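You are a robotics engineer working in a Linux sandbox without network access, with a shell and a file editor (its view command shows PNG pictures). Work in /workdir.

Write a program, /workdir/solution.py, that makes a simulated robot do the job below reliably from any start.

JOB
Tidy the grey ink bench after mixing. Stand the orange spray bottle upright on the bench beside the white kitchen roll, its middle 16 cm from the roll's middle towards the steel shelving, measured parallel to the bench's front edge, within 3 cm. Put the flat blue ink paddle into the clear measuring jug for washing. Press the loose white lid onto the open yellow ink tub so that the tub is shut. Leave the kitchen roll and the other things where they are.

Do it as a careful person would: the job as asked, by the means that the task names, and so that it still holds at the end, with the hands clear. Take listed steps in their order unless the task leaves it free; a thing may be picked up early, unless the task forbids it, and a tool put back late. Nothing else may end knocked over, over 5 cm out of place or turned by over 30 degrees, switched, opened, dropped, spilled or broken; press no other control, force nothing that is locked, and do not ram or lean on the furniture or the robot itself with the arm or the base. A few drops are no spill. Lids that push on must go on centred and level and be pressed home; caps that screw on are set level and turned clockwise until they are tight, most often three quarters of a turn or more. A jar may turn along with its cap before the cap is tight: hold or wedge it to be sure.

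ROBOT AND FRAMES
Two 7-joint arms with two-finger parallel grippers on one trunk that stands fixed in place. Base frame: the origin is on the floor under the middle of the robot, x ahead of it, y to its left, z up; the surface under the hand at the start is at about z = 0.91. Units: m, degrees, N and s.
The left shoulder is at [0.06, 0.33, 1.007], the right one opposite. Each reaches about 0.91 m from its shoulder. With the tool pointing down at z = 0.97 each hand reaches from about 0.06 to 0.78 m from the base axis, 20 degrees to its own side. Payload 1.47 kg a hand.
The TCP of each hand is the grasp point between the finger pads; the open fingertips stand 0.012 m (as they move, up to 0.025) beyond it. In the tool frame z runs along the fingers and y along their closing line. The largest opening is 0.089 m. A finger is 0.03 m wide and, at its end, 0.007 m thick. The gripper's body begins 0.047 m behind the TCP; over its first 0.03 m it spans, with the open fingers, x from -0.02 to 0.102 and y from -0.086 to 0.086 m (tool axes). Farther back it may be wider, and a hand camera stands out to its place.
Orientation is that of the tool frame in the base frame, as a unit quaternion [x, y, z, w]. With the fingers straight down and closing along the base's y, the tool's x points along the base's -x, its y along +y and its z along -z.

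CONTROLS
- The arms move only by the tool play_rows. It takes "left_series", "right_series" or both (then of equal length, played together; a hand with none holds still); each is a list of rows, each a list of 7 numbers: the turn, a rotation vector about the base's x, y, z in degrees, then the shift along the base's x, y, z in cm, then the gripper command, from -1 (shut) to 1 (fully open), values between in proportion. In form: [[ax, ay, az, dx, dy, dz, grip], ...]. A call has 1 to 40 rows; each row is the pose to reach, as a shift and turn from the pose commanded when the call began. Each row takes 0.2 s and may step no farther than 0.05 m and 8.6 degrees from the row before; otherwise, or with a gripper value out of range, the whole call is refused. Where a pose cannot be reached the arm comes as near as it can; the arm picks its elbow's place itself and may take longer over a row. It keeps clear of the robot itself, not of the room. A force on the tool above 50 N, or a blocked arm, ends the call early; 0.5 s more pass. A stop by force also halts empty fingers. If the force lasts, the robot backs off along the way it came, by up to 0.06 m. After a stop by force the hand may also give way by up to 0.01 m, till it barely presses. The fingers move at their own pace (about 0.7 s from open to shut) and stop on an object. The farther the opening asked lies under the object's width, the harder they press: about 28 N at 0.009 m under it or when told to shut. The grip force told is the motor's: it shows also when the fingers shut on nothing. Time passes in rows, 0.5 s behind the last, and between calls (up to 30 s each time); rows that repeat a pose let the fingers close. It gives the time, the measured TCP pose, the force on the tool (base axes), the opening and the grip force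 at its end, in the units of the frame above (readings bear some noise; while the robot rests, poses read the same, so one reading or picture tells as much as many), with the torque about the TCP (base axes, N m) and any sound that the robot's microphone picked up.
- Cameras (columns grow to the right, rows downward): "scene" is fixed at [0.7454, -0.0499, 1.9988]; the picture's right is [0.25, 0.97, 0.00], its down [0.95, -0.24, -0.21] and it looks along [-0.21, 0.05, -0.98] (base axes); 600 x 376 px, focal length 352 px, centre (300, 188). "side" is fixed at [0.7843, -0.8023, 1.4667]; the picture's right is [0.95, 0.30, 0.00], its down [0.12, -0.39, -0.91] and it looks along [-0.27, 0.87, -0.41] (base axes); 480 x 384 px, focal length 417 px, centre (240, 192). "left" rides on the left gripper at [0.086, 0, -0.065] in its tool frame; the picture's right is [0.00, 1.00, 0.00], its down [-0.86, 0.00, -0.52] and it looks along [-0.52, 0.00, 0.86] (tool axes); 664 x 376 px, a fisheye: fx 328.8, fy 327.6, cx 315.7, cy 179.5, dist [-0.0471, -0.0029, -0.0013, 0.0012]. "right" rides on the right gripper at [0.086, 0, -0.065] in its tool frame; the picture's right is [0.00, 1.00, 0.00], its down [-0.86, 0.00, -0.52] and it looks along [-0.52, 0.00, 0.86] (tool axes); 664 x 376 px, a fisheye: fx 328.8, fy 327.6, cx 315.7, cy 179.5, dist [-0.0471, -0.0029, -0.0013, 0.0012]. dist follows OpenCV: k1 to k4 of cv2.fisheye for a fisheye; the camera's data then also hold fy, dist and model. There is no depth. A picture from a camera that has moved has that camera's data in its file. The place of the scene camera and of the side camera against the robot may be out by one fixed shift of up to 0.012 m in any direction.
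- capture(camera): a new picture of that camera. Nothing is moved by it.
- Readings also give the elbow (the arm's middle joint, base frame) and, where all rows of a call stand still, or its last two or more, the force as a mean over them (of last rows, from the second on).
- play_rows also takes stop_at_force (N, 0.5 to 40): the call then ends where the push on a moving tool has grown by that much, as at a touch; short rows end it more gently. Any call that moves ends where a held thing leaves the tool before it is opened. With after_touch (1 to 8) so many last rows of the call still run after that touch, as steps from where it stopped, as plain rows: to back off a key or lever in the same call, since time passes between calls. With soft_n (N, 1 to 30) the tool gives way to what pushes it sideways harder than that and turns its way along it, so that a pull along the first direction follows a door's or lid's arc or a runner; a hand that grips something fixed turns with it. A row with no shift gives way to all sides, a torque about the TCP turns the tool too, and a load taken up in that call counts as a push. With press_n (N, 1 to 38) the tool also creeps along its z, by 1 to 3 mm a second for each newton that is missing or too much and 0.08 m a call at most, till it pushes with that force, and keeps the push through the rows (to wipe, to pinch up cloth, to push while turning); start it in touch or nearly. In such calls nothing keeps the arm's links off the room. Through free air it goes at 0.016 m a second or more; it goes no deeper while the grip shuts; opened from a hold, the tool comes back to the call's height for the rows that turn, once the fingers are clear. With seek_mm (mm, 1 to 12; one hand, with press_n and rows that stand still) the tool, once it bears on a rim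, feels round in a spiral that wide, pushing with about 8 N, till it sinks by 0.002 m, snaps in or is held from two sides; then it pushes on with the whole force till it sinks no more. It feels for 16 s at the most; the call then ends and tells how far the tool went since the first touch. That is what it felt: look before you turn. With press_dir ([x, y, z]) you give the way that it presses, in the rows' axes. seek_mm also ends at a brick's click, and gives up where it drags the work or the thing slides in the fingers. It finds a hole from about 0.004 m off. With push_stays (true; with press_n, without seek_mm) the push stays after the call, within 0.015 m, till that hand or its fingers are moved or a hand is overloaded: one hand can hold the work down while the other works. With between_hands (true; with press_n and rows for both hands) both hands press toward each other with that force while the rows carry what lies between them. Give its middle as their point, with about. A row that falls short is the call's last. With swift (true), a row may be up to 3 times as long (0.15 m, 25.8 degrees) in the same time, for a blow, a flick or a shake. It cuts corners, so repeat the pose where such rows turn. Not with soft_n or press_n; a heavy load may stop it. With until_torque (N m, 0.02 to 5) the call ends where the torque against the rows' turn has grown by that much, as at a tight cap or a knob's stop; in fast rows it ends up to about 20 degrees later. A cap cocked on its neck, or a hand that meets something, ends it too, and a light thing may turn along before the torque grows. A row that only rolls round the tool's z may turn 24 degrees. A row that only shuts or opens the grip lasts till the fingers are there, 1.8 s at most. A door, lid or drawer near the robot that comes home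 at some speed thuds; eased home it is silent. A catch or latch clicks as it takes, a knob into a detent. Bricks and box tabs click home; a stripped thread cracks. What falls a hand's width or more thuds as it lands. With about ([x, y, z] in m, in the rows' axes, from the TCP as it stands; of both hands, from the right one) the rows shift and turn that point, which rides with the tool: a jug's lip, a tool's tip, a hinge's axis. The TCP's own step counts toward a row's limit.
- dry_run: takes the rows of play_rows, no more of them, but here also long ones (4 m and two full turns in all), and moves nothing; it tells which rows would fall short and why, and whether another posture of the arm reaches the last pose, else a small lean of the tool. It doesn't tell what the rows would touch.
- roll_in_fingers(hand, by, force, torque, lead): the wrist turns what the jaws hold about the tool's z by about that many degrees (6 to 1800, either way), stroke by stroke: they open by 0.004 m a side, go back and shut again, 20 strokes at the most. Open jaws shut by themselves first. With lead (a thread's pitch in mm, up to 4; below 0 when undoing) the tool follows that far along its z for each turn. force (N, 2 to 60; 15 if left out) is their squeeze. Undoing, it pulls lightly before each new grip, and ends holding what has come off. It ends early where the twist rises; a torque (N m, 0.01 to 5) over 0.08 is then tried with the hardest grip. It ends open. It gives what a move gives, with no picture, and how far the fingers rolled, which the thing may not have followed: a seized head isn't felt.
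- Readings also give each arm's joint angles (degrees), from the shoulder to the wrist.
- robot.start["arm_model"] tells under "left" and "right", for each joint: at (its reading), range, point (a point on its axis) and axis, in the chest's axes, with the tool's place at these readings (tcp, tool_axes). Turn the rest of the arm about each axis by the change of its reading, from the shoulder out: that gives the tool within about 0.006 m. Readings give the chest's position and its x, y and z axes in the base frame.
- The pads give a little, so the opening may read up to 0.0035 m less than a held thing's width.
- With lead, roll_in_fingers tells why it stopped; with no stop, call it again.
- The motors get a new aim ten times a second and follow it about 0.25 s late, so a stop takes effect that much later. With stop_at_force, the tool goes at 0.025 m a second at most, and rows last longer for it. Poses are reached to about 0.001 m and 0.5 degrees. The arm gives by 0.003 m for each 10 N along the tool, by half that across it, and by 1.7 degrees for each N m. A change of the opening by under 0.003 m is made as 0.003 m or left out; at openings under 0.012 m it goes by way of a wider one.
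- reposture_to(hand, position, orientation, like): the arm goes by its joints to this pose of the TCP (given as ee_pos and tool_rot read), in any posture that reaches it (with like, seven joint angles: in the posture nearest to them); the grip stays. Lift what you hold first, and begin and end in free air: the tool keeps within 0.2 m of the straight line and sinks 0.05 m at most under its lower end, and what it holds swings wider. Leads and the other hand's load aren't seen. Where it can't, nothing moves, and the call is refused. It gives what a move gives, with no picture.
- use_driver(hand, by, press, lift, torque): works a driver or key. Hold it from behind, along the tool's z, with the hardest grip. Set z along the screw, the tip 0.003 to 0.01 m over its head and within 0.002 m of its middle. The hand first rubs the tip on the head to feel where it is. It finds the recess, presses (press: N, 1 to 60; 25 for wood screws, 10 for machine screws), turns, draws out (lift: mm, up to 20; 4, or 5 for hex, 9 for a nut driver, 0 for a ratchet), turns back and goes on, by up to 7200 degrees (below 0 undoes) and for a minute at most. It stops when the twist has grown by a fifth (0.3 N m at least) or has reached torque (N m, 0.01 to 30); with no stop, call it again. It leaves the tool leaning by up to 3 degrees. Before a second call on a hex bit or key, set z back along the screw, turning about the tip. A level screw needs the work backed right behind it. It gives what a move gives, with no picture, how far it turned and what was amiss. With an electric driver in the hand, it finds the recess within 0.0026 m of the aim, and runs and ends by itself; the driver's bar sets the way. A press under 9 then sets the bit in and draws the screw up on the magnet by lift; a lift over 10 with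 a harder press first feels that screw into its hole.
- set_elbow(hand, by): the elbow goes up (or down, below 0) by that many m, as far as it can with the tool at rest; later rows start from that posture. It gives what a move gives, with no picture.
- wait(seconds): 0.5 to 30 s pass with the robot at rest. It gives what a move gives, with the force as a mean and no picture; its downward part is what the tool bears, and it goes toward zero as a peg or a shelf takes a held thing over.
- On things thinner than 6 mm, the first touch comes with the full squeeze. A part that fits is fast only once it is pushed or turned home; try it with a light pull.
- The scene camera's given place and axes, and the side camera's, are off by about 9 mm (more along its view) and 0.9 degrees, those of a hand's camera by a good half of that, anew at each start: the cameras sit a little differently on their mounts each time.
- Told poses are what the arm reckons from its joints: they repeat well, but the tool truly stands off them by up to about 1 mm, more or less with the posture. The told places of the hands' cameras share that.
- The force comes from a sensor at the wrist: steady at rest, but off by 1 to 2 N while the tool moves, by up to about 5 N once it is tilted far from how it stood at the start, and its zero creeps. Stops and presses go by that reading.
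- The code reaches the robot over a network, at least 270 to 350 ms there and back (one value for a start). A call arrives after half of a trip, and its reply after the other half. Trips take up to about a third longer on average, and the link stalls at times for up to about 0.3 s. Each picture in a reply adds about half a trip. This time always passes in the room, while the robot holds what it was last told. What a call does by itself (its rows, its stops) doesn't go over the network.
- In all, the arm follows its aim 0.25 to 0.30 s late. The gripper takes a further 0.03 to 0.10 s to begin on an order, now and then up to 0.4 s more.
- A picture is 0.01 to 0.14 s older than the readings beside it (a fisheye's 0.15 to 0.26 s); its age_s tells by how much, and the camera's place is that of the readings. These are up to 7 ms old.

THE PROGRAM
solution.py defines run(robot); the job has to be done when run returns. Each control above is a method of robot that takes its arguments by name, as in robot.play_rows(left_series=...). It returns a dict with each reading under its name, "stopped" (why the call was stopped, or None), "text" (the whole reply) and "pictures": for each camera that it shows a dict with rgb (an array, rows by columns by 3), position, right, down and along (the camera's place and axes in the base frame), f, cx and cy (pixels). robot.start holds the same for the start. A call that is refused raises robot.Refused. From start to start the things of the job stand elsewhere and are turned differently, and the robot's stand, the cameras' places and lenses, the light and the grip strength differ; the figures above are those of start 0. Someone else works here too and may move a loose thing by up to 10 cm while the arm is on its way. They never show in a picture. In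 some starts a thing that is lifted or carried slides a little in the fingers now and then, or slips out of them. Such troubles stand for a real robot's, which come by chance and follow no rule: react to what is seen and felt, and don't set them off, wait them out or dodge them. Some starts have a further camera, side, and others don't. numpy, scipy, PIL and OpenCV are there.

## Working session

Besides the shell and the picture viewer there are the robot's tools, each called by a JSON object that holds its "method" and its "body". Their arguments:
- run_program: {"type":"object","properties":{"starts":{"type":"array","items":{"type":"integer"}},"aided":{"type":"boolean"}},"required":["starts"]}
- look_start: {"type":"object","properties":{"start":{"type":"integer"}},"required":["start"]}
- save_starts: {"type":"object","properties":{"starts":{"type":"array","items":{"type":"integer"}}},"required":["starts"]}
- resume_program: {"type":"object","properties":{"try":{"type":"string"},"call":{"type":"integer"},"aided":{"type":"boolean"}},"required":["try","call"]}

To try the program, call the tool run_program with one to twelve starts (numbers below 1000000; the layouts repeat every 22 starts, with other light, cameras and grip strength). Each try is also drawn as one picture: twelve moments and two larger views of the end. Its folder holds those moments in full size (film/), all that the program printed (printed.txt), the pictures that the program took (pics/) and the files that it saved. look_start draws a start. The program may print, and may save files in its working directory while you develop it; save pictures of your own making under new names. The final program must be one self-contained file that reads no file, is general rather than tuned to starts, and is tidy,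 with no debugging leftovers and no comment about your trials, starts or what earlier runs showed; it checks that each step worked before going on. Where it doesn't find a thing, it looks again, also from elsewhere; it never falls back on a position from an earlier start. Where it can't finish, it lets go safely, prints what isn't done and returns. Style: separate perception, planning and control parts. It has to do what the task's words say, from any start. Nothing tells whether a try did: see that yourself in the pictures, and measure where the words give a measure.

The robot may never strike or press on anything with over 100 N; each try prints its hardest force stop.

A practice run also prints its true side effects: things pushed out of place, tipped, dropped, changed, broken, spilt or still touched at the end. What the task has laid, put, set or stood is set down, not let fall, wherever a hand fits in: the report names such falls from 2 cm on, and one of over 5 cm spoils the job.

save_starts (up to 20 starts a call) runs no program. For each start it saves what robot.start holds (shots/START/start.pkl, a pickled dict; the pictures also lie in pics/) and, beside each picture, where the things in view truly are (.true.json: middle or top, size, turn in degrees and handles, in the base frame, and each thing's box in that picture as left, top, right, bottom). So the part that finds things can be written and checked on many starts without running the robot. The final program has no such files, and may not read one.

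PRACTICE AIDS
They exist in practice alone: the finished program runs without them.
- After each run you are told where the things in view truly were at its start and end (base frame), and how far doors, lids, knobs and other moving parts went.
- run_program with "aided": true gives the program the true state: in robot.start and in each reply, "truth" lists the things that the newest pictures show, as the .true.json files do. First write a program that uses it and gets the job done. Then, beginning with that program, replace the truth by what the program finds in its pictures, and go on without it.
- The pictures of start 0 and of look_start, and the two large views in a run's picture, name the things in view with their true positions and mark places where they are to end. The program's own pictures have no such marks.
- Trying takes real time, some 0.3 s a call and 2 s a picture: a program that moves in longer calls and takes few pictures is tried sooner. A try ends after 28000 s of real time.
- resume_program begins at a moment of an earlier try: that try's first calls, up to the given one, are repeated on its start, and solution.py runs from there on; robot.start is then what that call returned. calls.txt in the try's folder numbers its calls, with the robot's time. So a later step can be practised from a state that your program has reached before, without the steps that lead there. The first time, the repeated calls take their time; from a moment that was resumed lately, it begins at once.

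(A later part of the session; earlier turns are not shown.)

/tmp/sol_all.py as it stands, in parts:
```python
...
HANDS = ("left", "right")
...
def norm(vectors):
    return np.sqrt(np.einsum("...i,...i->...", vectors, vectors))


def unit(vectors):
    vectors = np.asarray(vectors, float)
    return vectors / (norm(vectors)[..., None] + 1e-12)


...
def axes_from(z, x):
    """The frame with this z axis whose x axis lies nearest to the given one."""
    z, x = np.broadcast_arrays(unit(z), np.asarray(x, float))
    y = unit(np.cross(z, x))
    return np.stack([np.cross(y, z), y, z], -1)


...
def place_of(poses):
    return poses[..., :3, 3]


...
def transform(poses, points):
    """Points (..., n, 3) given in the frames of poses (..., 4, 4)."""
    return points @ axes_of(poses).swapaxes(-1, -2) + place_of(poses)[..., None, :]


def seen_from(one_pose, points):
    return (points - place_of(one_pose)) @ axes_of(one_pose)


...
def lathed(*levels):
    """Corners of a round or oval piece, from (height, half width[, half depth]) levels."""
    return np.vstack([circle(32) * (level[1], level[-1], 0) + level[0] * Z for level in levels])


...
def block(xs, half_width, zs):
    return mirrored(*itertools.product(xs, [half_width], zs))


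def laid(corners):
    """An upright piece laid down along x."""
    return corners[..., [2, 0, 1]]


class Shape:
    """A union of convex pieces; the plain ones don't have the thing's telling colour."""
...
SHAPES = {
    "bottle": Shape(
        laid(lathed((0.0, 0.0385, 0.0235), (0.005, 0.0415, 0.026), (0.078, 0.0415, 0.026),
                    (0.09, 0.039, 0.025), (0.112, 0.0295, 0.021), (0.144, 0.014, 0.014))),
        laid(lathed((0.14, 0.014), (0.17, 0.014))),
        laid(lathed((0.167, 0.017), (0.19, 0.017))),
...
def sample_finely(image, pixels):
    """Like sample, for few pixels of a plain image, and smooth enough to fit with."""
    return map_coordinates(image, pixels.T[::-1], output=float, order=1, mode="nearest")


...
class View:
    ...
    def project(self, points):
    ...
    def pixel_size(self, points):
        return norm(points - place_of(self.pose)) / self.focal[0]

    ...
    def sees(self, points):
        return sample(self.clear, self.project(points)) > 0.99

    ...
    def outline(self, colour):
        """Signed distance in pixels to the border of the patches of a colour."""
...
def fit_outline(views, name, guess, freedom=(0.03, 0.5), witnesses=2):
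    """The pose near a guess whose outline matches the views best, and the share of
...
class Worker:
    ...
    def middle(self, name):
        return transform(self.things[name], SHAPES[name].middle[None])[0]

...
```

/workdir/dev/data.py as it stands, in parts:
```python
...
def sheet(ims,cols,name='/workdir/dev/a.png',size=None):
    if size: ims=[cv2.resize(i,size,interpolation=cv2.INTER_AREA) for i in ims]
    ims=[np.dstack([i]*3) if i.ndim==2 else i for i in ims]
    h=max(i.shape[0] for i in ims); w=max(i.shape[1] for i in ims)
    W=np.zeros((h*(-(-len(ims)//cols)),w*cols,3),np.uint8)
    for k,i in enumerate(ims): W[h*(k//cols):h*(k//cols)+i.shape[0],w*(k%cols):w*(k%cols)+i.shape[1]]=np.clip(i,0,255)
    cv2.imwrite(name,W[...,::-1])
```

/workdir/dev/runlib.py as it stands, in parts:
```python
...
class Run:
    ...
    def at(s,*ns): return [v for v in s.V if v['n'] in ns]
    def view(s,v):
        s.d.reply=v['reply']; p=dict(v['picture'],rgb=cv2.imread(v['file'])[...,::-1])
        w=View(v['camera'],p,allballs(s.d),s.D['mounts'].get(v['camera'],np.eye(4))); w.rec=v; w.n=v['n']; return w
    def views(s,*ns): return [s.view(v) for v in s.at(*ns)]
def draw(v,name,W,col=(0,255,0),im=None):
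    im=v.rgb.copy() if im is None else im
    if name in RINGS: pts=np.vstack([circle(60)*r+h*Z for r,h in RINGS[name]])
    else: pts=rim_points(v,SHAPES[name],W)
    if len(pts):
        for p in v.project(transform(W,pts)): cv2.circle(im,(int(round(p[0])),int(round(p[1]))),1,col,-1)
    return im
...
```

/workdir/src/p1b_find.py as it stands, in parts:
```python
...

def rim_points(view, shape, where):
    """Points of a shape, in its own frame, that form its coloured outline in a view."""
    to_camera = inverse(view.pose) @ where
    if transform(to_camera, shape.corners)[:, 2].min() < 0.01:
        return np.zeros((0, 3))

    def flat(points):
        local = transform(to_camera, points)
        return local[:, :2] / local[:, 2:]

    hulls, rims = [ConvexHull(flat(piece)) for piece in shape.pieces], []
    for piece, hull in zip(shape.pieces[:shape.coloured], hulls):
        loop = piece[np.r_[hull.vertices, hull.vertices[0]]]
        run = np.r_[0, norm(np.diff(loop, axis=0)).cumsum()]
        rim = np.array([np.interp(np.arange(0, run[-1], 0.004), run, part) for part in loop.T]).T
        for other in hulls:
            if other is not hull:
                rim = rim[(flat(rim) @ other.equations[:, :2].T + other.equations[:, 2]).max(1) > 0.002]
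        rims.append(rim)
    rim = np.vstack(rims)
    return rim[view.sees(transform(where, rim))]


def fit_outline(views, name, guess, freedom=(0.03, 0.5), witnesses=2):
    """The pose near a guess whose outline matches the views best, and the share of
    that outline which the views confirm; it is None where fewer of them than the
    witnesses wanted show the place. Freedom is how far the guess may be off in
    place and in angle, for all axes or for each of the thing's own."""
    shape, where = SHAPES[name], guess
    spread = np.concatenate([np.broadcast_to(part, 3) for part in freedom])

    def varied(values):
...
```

{"method": "run_program", "body": {"starts": [2,12], "aided": true}}

```text
start 2: the program ran to its end; ended at 424 s after 242 calls; force stops 0; side effects: none; picture: runs/013_start2/film.png
truly, at the start (base frame, m): small spray bottle middle [0.767, 0.215, 0.932], turned 91.0 degrees; ink bench worktop top [0.588, 0.1, 0.91], turned -90.0 degrees; blue ink paddle middle [0.335, 0.285, 0.916], turned 90.0 degrees; measuring jug middle [0.544, -0.081, 0.982], turned -50.0 degrees; yellow ink tub middle [0.365, -0.076, 0.964], turned 89.0 degrees; yellow ink tub lid middle [0.45, 0.275, 0.915], turned 90.0 degrees; sponge middle [0.5, -0.32, 0.926]
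truly, at the end (base frame, m): small spray bottle middle [0.771, 0.204, 0.932], turned 93.0 degrees; ink bench worktop top [0.588, 0.1, 0.91], turned -90.0 degrees; blue ink paddle middle [0.335, 0.285, 0.916], turned 90.0 degrees; measuring jug middle [0.544, -0.081, 0.982], turned -50.0 degrees; yellow ink tub middle [0.365, -0.076, 0.964], turned 89.0 degrees; scrubbing brush middle [0.624, 0.191, 0.952], turned 89.0 degrees; small spray bottle trigger middle [0.841, 0.177, 0.926], turned to -0.0 degrees (shut 0.0, open 20.0); yellow ink tub lid middle [0.45, 0.275, 0.915], turned 90.0 degrees; kitchen roll middle [0.598, 0.518, 1.025], turned 90.0 degrees; mixing cup middle [0.4, -0.45, 0.955], turned 90.0 degrees
truly, parts that move: kitchen scale tare button slides from 0 (shut) to 2 (open) mm: -0 at the start, -0 to -0 on the way, -0 at the end; small spray bottle trigger turns from 0 (shut) to 20 (open) degrees: -0 at the start, -0 to -0 on the way, -0 at the end
x0.060 d+0.006 t15 w 0.0800 0.0800 0.0800 ff 21 True True tilt 99 115 z 0.985 0.968 F0 [0.2 0.3 0.3] F [ 0.3  0.2 -5.8] tq [-0.03  0.21 -0.02]
x0.060 d+0.000 t15 w 0.0800 0.0800 0.0800 ff 21 True True tilt 116 115 z 0.969 0.968 F0 [ 0.3 -0.1  0. ] F [ 0.3 -0.2 -4.6] tq [0.07 0.01 0.01]
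x0.060 d-0.008 t15 w 0.0800 0.0800 0.0800 ff 21 True True tilt 114 116 z 0.970 0.970 F0 [ 0.  0. -0.] F [ 0.  -0.2 -5.6] tq [0.   0.09 0.  ]
x0.076 d+0.006 t15 w 0.0791 0.0791 0.0791 ff 21 True True tilt 95 95 z 0.988 0.985 F0 [-0.7  0.5  2.4] F [-0.5  0.1 -5.3] tq [-0.02  0.01  0.  ]
x0.076 d+0.000 t15 w 0.0791 0.0791 0.0791 ff 20 True True tilt 114 113 z 0.975 0.975 F0 [0.1 0.1 0.1] F [-0.1  0.2 -5.3] tq [-0.03  0.06 -0.01]
x0.076 d-0.008 t15 w 0.0791 0.0791 0.0791 ff 21 True True tilt 108 108 z 0.980 0.983 F0 [0.1 0.  0. ] F [ 0.  -0.1 -5.1] tq [-0.06  0.08 -0.01]
x0.045 d+0.006 t15 w 0.0805 0.0805 0.0805 ff 21 True True tilt 113 113 z 0.965 0.965 F0 [0.1 0.  0.1] F [-0.2 -0.2 -3.6] tq [0.01 0.   0.  ]
x0.045 d+0.000 t15 w 0.0805 0.0805 0.0805 ff 21 True True tilt 113 113 z 0.966 0.967 F0 [0.1 0.1 0.2] F [-0.2  0.2 -4.9] tq [-0.06  0.04  0.  ]
x0.088 d+0.006 t15 w 0.0789 0.0789 0.0789 ff 20 True True tilt 95 95 z 0.986 0.985 F0 [-0.6  0.8  2.9] F [-0.2  0.  -5.2] tq [-0.02 -0.03  0.  ]
x0.088 d+0.000 t15 w 0.0789 0.0789 0.0789 ff 21 True True tilt 95 95 z 0.992 0.988 F0 [0.1 0.2 0. ] F [-0.2  0.1 -5.3] tq [-0.03 -0.03 -0.01]
0.06 0.004 35 a move was cut short: stopped in row 10 (left hand): the force on the tool changed by as much as was asked; the commanded pose now lies on the row's line, as far along as the tool got
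0.06 0 35 a move was cut short: stopped in row 10 (left hand): the force on the tool changed by as much as was asked; the commanded pose now lies on the row's line, as far along as the tool got
0.07 0.004 35 a move was cut short: stopped in row 9 (left hand): the force on the tool changed by as much as was asked; the commanded pose now lies on the row's line, as far along as the tool got
x0.082 d+0.004 t35 w 0.0791 0.0791 0.0791 ff 21 True True tilt 96 96 z 0.983 0.983 F0 [0.4 0.8 2.7] F [ 1.  -0.6 -6.8] tq [0.01 0.   0.  ]
x0.060 d+0.009 t5 w 0.0796 0.0796 0.0796 ff 21 True True tilt 111 115 z 0.972 0.968 F0 [0.6 1.5 1.6] F [-0.1  0.3 -5.4] tq [-0.05  0.13  0.  ]
x0.070 d+0.009 t5 w 0.0791 0.0791 0.0791 ff 21 True True tilt 94 95 z 0.990 0.990 F0 [0.4 0.9 1.5] F [-0.1 -0.1 -5.5] tq [ 0.02  0.13 -0.01]

start 12: the program ran to its end; ended at 347 s after 207 calls; force stops 0; side effects: brush was pushed out of place; spray was dropped, not set down; small spray bottle was let fall 6 cm into its place; picture: runs/013_start12/film.png
truly, at the start (base frame, m): small spray bottle middle [0.817, 0.143, 0.932], turned 91.0 degrees; ink bench worktop top [0.638, 0.1, 0.91], turned -90.0 degrees; blue ink paddle middle [0.385, 0.213, 0.916], turned 90.0 degrees; measuring jug middle [0.57, -0.122, 0.982], turned -3.0 degrees; yellow ink tub middle [0.375, -0.038, 0.964], turned 175.0 degrees; yellow ink tub lid middle [0.5, 0.203, 0.915], turned 90.0 degrees
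truly, at the end (base frame, m): small spray bottle middle [0.799, 0.11, 0.932], turned 107.0 degrees; ink bench worktop top [0.638, 0.1, 0.91], turned -90.0 degrees; blue ink paddle middle [0.379, 0.214, 0.916], turned 92.0 degrees; measuring jug middle [0.57, -0.122, 0.982], turned -3.0 degrees; yellow ink tub middle [0.375, -0.038, 0.964], turned 175.0 degrees; small spray bottle trigger middle [0.873, 0.102, 0.926], turned to -0.0 degrees (shut 0.0, open 20.0); scrubbing brush middle [0.533, 0.097, 0.952], turned 170.0 degrees; yellow ink tub lid middle [0.466, 0.224, 0.915], turned 85.0 degrees; kitchen roll middle [0.624, 0.499, 1.025], turned 90.0 degrees; kitchen scale tare button middle [0.775, -0.314, 0.929], slid to -0.0 (shut 0.0, open 0.002); mixing cup middle [0.45, -0.45, 0.955], turned 90.0 degrees
truly, parts that move: kitchen scale tare button slides from 0 (shut) to 2 (open) mm: -0 at the start, -0 to -0 on the way, -0 at the end; small spray bottle trigger turns from 0 (shut) to 20 (open) degrees: -0 at the start, -0 to -0 on the way, -0 at the end
x0.060 d+0.006 t15 w 0.0800 0.0800 0.0800 ff 22 True False tilt 114 115 z 0.968 0.985 F0 [ 0.2 -0.   0.1] F [-0.   0.2 -3.3] tq [-0.07 -0.16  0.01]
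x0.060 d+0.000 t15 w 0.0800 0.0800 0.0800 ff 21 True True tilt 115 115 z 0.969 0.969 F0 [ 0.2 -0.2  0.2] F [-0.   0.1 -4.5] tq [-0.05  0.    0.  ]
x0.060 d-0.008 t15 w 0.0800 0.0800 0.0800 ff 21 True False tilt 106 106 z 0.981 1.008 F0 [ 0.2 -0.   0.1] F [ 0.1 -0.2 -5.5] tq [0.03 0.14 0.  ]
0.076 0.006 15 a move was cut short: out of reach
0.076 0 15 a move was cut short: out of reach
0.076 -0.008 15 a move was cut short: out of reach
x0.045 d+0.006 t15 w 0.0803 0.0803 0.0803 ff 22 True False tilt 113 113 z 0.966 0.978 F0 [-0.4  0.1  1.2] F [-0.1 -0.2 -5.5] tq [0.   0.19 0.  ]
x0.045 d+0.000 t15 w 0.0809 0.0809 0.0809 ff 21 True True tilt 114 113 z 0.966 0.965 F0 [ 0.1 -0.1  0.3] F [-0.2 -0.2 -3.7] tq [ 0.07 -0.1   0.01]
x0.088 d+0.006 t15 w 0.0787 0.0787 0.0787 ff 22 False False tilt 95 95 z 0.972 0.972 F0 [ 0.1 -1.4  1.6] F [-0.1  0.  -5.6] tq [ 0.01 -0.02 -0.02]
x0.088 d+0.000 t15 w 0.0787 0.0787 0.0787 ff 22 True False tilt 94 94 z 0.991 0.991 F0 [ 0.4 -0.1  0.3] F [-0.1  0.2 -5.5] tq [-0.02  0.   -0.01]
x0.060 d+0.004 t35 w 0.0800 0.0800 0.0800 ff 22 True True tilt 96 96 z 0.988 0.990 F0 [0.3 1.5 0.9] F [ 0.7  0.5 -6.4] tq [-0.05  0.09 -0.01]
x0.060 d+0.000 t35 w 0.0800 0.0800 0.0800 ff 22 True True tilt 101 101 z 0.984 0.985 F0 [-0.   0.   0.2] F [ 0.1 -0.  -5.1] tq [-0.01  0.17  0.01]
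x0.070 d+0.004 t35 w 0.0797 0.0797 0.0797 ff 21 True True tilt 95 95 z 0.987 0.989 F0 [ 0.8 -0.8  0.9] F [ 1.3  0.3 -7. ] tq [-0.02  0.08 -0.01]
x0.082 d+0.004 t35 w 0.0790 0.0790 0.0790 ff 22 True True tilt 94 94 z 0.988 0.986 F0 [ 0.5 -0.5  1.2] F [ 0.7  0.6 -7.1] tq [ 0.   -0.02  0.  ]
0.06 0.009 5 a move was cut short: out of reach
0.07 0.009 5 a move was cut short: out of reach
```

```bash
cd /workdir; grep '!' runs/013_start12/log.txt | cut -c1-260 | head -14; grep '!' runs/013_start2/log.txt | cut -c1-120 | grep -v "force on" | head; python - <<'EOF'
import sys; sys.path.insert(0,'/workdir/dev')
from runlib import *
r=Run('012_start1')
for v in r.at(20,25,34,36): print(v['n'],v['camera'],v['truth']['bottle'])
EOF
```

```text
 31   99.6     ! play_rows {'left hand out of reach, approached as far as the arm can': 'row 1 (row 1: the arm is stretched; short by 0.011 m and 0.0 degrees)'}
 47  125.0     ! play_rows {'stopped': "stopped in row 4 (left hand): the force on the tool changed by as much as was asked; the commanded pose now lies on the row's line, as far along as th"}
 59  143.9     ! play_rows {'left hand out of reach, approached as far as the arm can': 'row 1 (row 1: the arm is stretched; short by 0.003 m and 0.0 degrees)'}
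 61  145.6     ! play_rows {'heard': 'thud'}
 66  149.7     ! play_rows {'left hand out of reach, approached as far as the arm can': 'row 2 (row 2: the arm is stretched; short by 0.02 m and 2.0 degrees)'}
 67  152.7     ! play_rows {'left hand out of reach, approached as far as the arm can': 'row 1 (row 1: the arm is stretched; short by 0.009 m and 0.0 degrees)'}
 71  153.8     ! play_rows {'left hand out of reach, approached as far as the arm can': 'row 1 (row 1: the arm is stretched; short by 0.021 m and 2.0 degrees)'}
 72  156.7     ! play_rows {'left hand out of reach, approached as far as the arm can': 'row 1 (row 1: the arm is stretched; short by 0.014 m and 0.0 degrees)'}
 76  157.8     ! play_rows {'left hand out of reach, approached as far as the arm can': 'row 1 (row 1: the arm is stretched; short by 0.019 m and 2.0 degrees)'}
 77  160.4     ! play_rows {'left hand out of reach, approached as far as the arm can': 'row 1 (row 1: the arm is stretched; short by 0.012 m and 0.0 degrees)'}
 87  175.9     ! play_rows {'left hand out of reach, approached as far as the arm can': 'row 1 (row 1: the arm is stretched; short by 0.018 m and 0.0 degrees)'}
 89  177.6     ! play_rows {'heard': 'thud'}
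103  203.2     ! play_rows {'stopped': "stopped in row 7 (left hand): the force on the tool changed by as much as was asked; the commanded pose now lies on the row's line, as far along as th"}
113  218.7     ! play_rows {'left hand out of reach, approached as far as the arm can': 'row 5 (row 5: the arm is stretched; short by 0.008 m and 0.0 degrees)'}
20 side (array([0.867, 0.133, 0.932]), 91.0, 95, 20)
25 side (array([0.867, 0.133, 0.932]), 91.0, 95, 25)
34 left (array([0.867, 0.133, 0.932]), 91.0, 95, 34)
36 left (array([0.867, 0.133, 0.932]), 91.0, 95, 36)
```

```bash
cd /workdir/dev && cat > t.py <<'EOF'
from runlib import *
ims=[]
for name,ns in(('012_start1',(22,23,24,25,34,36)),('012_start0',(163,164,168,170))):
    r=Run(name); base=20 if name[-1]=='1' else 160
    V=r.views(*range(base-19,base+1)); W0=r.at(ns[-2])[0]['things']['bottle']
    W,q=fit_outline(V,'bottle',W0); print(q,place_of(W))
    for v in r.views(*ns):
        if v.camera=='left': ims.append(cv2.resize(draw(v,'bottle',W),None,fx=1,fy=1))
sheet(ims,3)
EOF
python t.py
```

```text
0.8085070171150445 [0.7555 0.1387 0.941 ]
0.795184305964138 [0.5125 0.2266 0.941 ]
```

View /workdir/dev/a.png

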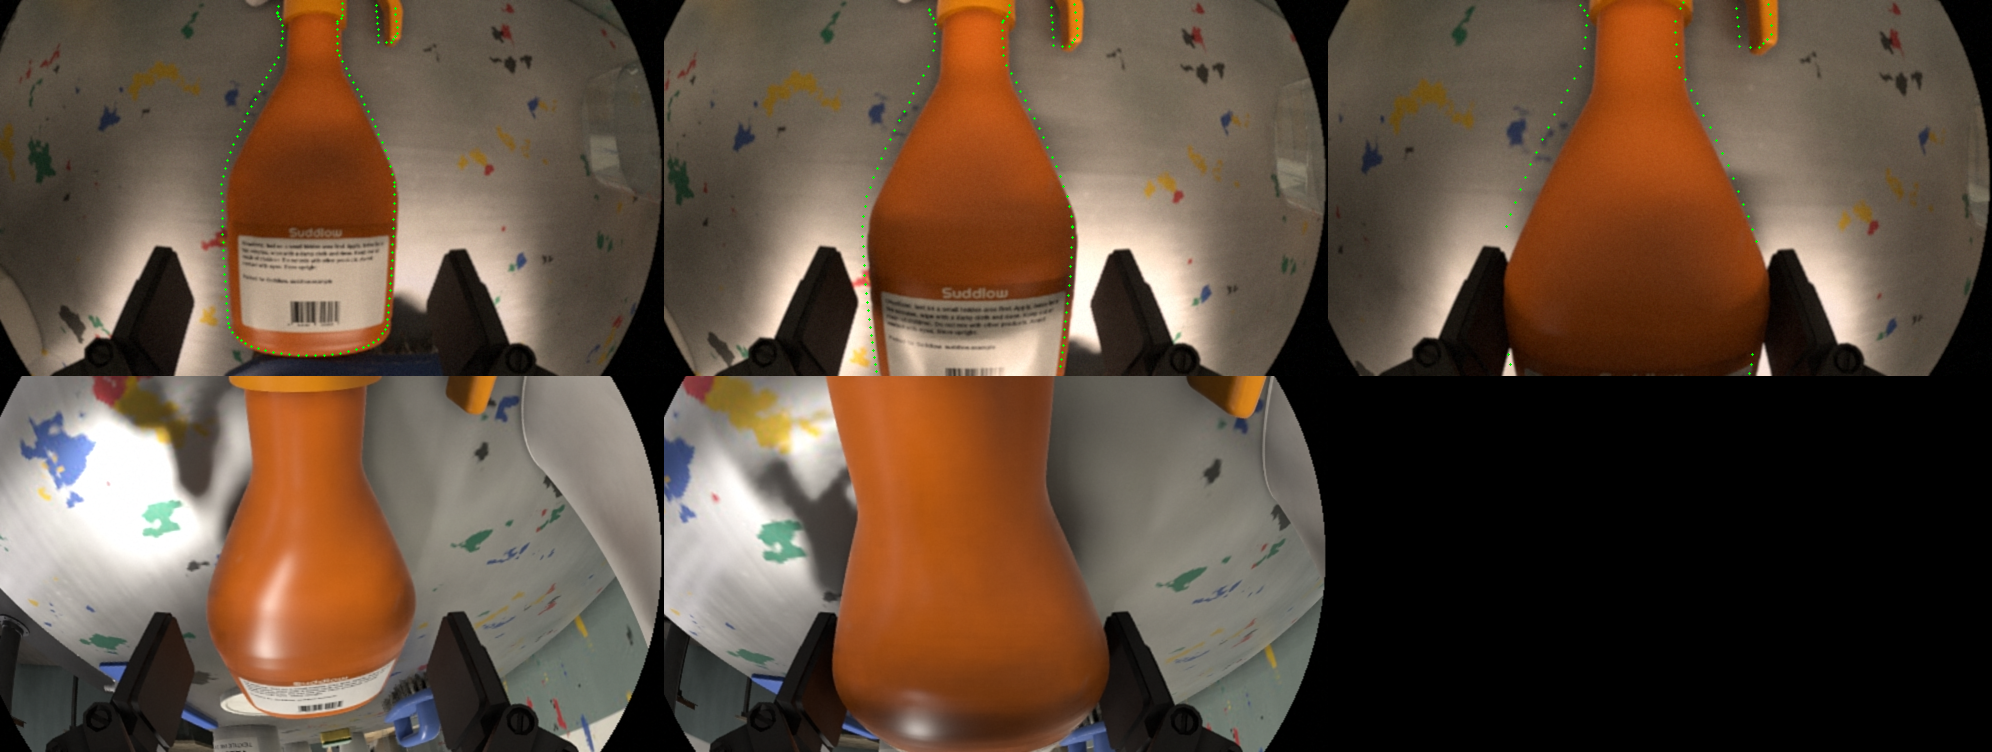

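```bash
cd /workdir && python - <<'EOF'
p='/workdir/src/p1b_find.py'; s=open(p).read()
old=s[s.index("def rim_points("):s.index("def fit_outline(")]
new='''def rim_points(view, shape, where):
    """Points of a shape, in its own frame, that form its coloured outline in a view."""
    eye, loops, rims = seen_from(where, place_of(view.pose)), [], []
    for piece in shape.pieces:
        rays = (piece - eye) @ axes_from(piece.mean(0) - eye, (1, 2, 3))
        if rays[:, 2].min() < 0.002:
            return np.zeros((0, 3))
        hull = ConvexHull(rays[:, :2] / rays[:, 2:]).vertices
        loops.append(piece[np.r_[hull, hull[0]]])
    cones = [unit(np.cross(loop[1:] - eye, loop[:-1] - eye)) for loop in loops]
    for loop, own in zip(loops[:shape.coloured], cones):
        run = np.r_[0, norm(np.diff(loop, axis=0)).cumsum()]
        rim = np.array([np.interp(np.arange(0, run[-1], 0.004), run, part) for part in loop.T]).T
        for cone in cones:
            if cone is not own:
                rim = rim[(unit(rim - eye) @ cone.T).max(1) > 0.002]
        rims.append(rim)
    rim = np.vstack(rims)
    return rim[view.sees(transform(where, rim))]


'''
open(p,'w').write(s.replace(old,new))
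EOF
cd dev && cat > t.py <<'EOF'
from runlib import *
sets=[]
def add(name,ns,ref):
    r=Run(name); V=[v for v in r.views(*ns)]; W=r.at(ref)[0]['things']['bottle']; V=[v for v in V if v.camera in HANDS and len(rim_points(v,SHAPES['bottle'],W))>30]
    sets.append([V,W,r.at(ref)[0]['truth']['bottle']])
add('012_start1',[*range(1,26),34,36],34); add('012_start1',[*range(82,105),113,115],113); add('012_start0',[*range(141,167),168,170],168); add('012_start0',[*range(1,54),55],55); add('012_start0',range(191,199),204)
P=dict(w0=.0385,d0=.0235,w1=.0415,d1=.026,x2=.074,w2=.0415,d2=.026,x3=.088,w3=.0385,d3=.025,x4=.105,w4=.031,d4=.021,x5=.14,r5=.014,x6=.167,r6=.017,t0=.039,t1=.046,tx=.155,tw=.007,n0=.046,n1=.058,nx0=.2,nx1=.22,nw=.009)
def make(p):
    p=type('o',(),p)
    return Shape(laid(lathed((0,p.w0,p.d0),(.005,p.w1,p.d1),(p.x2,p.w2,p.d2),(p.x3,p.w3,p.d3),(p.x4,p.w4,p.d4),(p.x5,p.r5,p.r5))),laid(lathed((p.x5-.004,p.r5),(.17,p.r5))),laid(lathed((p.x6,p.r6),(.19,p.r6))),
      laid(block((p.t0,p.t1),p.tw,(p.tx,.195))),laid(block((p.n0,p.n1),p.nw,(p.nx0,p.nx1))),plain=(laid(block((-0.042,0.046),0.015,(0.19,0.225))),))
def cost(sh):
    c=[];w=[]
    for V,W,_ in sets:
        for v in V:
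            rim=rim_points(v,sh,W); px=v.pixel_size(place_of(W)+0.1*W[:3,0])
            m=sample_finely(v.outline('orange'),v.project(transform(W,rim)))*v.pixel_size(transform(W,rim))
            c.append(np.minimum(np.abs(m),0.003)); w.append(np.full(len(m),1/max(px,0.0005)))
    return np.average(np.concatenate(c),weights=np.concatenate(w))
for it,step in enumerate((.002,.001,.001,.0005)):
    SHAPES['bottle']=make(P)
    for s in sets: s[1],q=fit_outline(s[0],'bottle',s[1],(0.01,0.1)); print('%.2f'%q,np.round((transform(s[1],SHAPES['bottle'].middle[None])[0]-s[2][0])*1e3,1),end=' ')
    best=cost(SHAPES['bottle']); print(best)
    for k in P:
        for d in(step,-step):
            while True:
                c=cost(make({**P,k:P[k]+d}))
                if c<best-5e-7: best=c; P[k]+=d
                else: break
    print({k:round(v,4) for k,v in P.items()})
EOF
timeout 550 python t.py
```

```text
0.75 [-0.1  0.6  0.8] 0.71 [-0.3 -0.2  0.5] 0.68 [-0.5  0.5  0.2] 0.89 [ 1.1  0.1 -0.8] 0.65 [-1.6  0.   2.7] 0.0012147096768789882
{'w0': 0.0385, 'd0': 0.0235, 'w1': 0.0415, 'd1': 0.028, 'x2': 0.074, 'w2': 0.0415, 'd2': 0.026, 'x3': 0.086, 'w3': 0.0385, 'd3': 0.029, 'x4': 0.101, 'w4': 0.031, 'd4': 0.021, 'x5': 0.136, 'r5': 0.014, 'x6': 0.167, 'r6': 0.017, 't0': 0.039, 't1': 0.044, 'tx': 0.155, 'tw': 0.007, 'n0': 0.046, 'n1': 0.056, 'nx0': 0.206, 'nx1': 0.22, 'nw': 0.007}
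0.87 [0.1 0.6 0.5] 0.83 [ 0.  -0.1  0.5] 0.80 [-1.1  0.2 -0.4] 0.94 [ 1.4  0.9 -0.6] 0.72 [-1.4  0.2  2.5] 0.000945382663694281
{'w0': 0.0395, 'd0': 0.0245, 'w1': 0.0405, 'd1': 0.028, 'x2': 0.074, 'w2': 0.0415, 'd2': 0.026, 'x3': 0.085, 'w3': 0.0385, 'd3': 0.029, 'x4': 0.1, 'w4': 0.031, 'd4': 0.021, 'x5': 0.136, 'r5': 0.014, 'x6': 0.164, 'r6': 0.017, 't0': 0.039, 't1': 0.044, 'tx': 0.156, 'tw': 0.007, 'n0': 0.046, 'n1': 0.056, 'nx0': 0.206, 'nx1': 0.22, 'nw': 0.007}
0.89 [0.6 0.6 0.4] 0.85 [ 0.3 -0.2  0.6] 0.83 [-1.2 -0.1  0.1] 0.96 [ 1.7  0.9 -0.5] 0.74 [-1.4  0.2  2.7] 0.0009055561297818966
{'w0': 0.0395, 'd0': 0.0245, 'w1': 0.0405, 'd1': 0.028, 'x2': 0.074, 'w2': 0.0415, 'd2': 0.026, 'x3': 0.085, 'w3': 0.0385, 'd3': 0.029, 'x4': 0.1, 'w4': 0.031, 'd4': 0.021, 'x5': 0.135, 'r5': 0.014, 'x6': 0.164, 'r6': 0.017, 't0': 0.039, 't1': 0.044, 'tx': 0.156, 'tw': 0.007, 'n0': 0.046, 'n1': 0.056, 'nx0': 0.206, 'nx1': 0.22, 'nw': 0.007}
0.89 [0.6 0.5 0.6] 0.87 [ 0.5 -0.2  0.7] 0.84 [-1.2  0.1 -0. ] 0.96 [ 1.9  0.9 -0.5] 0.72 [-1.5  0.   2.8] 0.0008987101283795256
{'w0': 0.0395, 'd0': 0.025, 'w1': 0.0405, 'd1': 0.028, 'x2': 0.0735, 'w2': 0.041, 'd2': 0.0275, 'x3': 0.085, 'w3': 0.0385, 'd3': 0.0295, 'x4': 0.1, 'w4': 0.031, 'd4': 0.021, 'x5': 0.135, 'r5': 0.0135, 'x6': 0.1635, 'r6': 0.0165, 't0': 0.039, 't1': 0.044, 'tx': 0.156, 'tw': 0.007, 'n0': 0.046, 'n1': 0.0555, 'nx0': 0.206, 'nx1': 0.22, 'nw': 0.007}
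```

```bash
cd /workdir && python - <<'EOF'
import sys; sys.path.insert(0,'/workdir/dev')
from runlib import *
r=Run('012_start0')
for v in r.at(204,206,208,214,215): print(v['n'],v['camera'],v['truth']['paddle'])
import json
T=json.load(open(glob.glob('/workdir/shots/0/pics/*scene*.true.json')[0])); T=T if isinstance(T,list) else T.get('things',T)
for t in T: print(t) if 'spray' in t['name'] or 'lid' in t['name'] else 0
EOF
sed -n 204,212p runs/012_start0/calls.txt
```

```text
204 side (array([0.363, 0.08 , 0.916]), 90.0, 0, 204)
206 right (array([0.363, 0.08 , 0.916]), 90.0, 0, 206)
208 right (array([0.389, 0.124, 0.916]), 90.0, 0, 208)
214 scene (array([0.385, 0.124, 0.916]), 91.0, 0, 214)
215 right (array([0.385, 0.124, 0.916]), 91.0, 0, 215)
{'name': 'small spray bottle', 'centre': [0.826, -0.002, 0.932], 'size': [0.099, 0.052, 0.225], 'yaw': 105.0, 'tilt': 95, 'foot_top_z': [0.895, 0.969], 'box': [292, 240, 349, 323]}
{'name': 'yellow ink tub lid', 'centre': [0.478, 0.07, 0.915], 'size': [0.13, 0.13, 0.01], 'yaw': 90.0, 'tilt': 0, 'foot_top_z': [0.91, 0.919], 'box': [293, 147, 333, 186]}
204 579.6 s capture
205 582.5 s play_rows
206 582.9 s capture
207 585.4 s play_rows
208 585.7 s capture
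209 587.4 s play_rows
210 589.3 s play_rows
211 593.0 s play_rows
212 600.5 s play_rows
```

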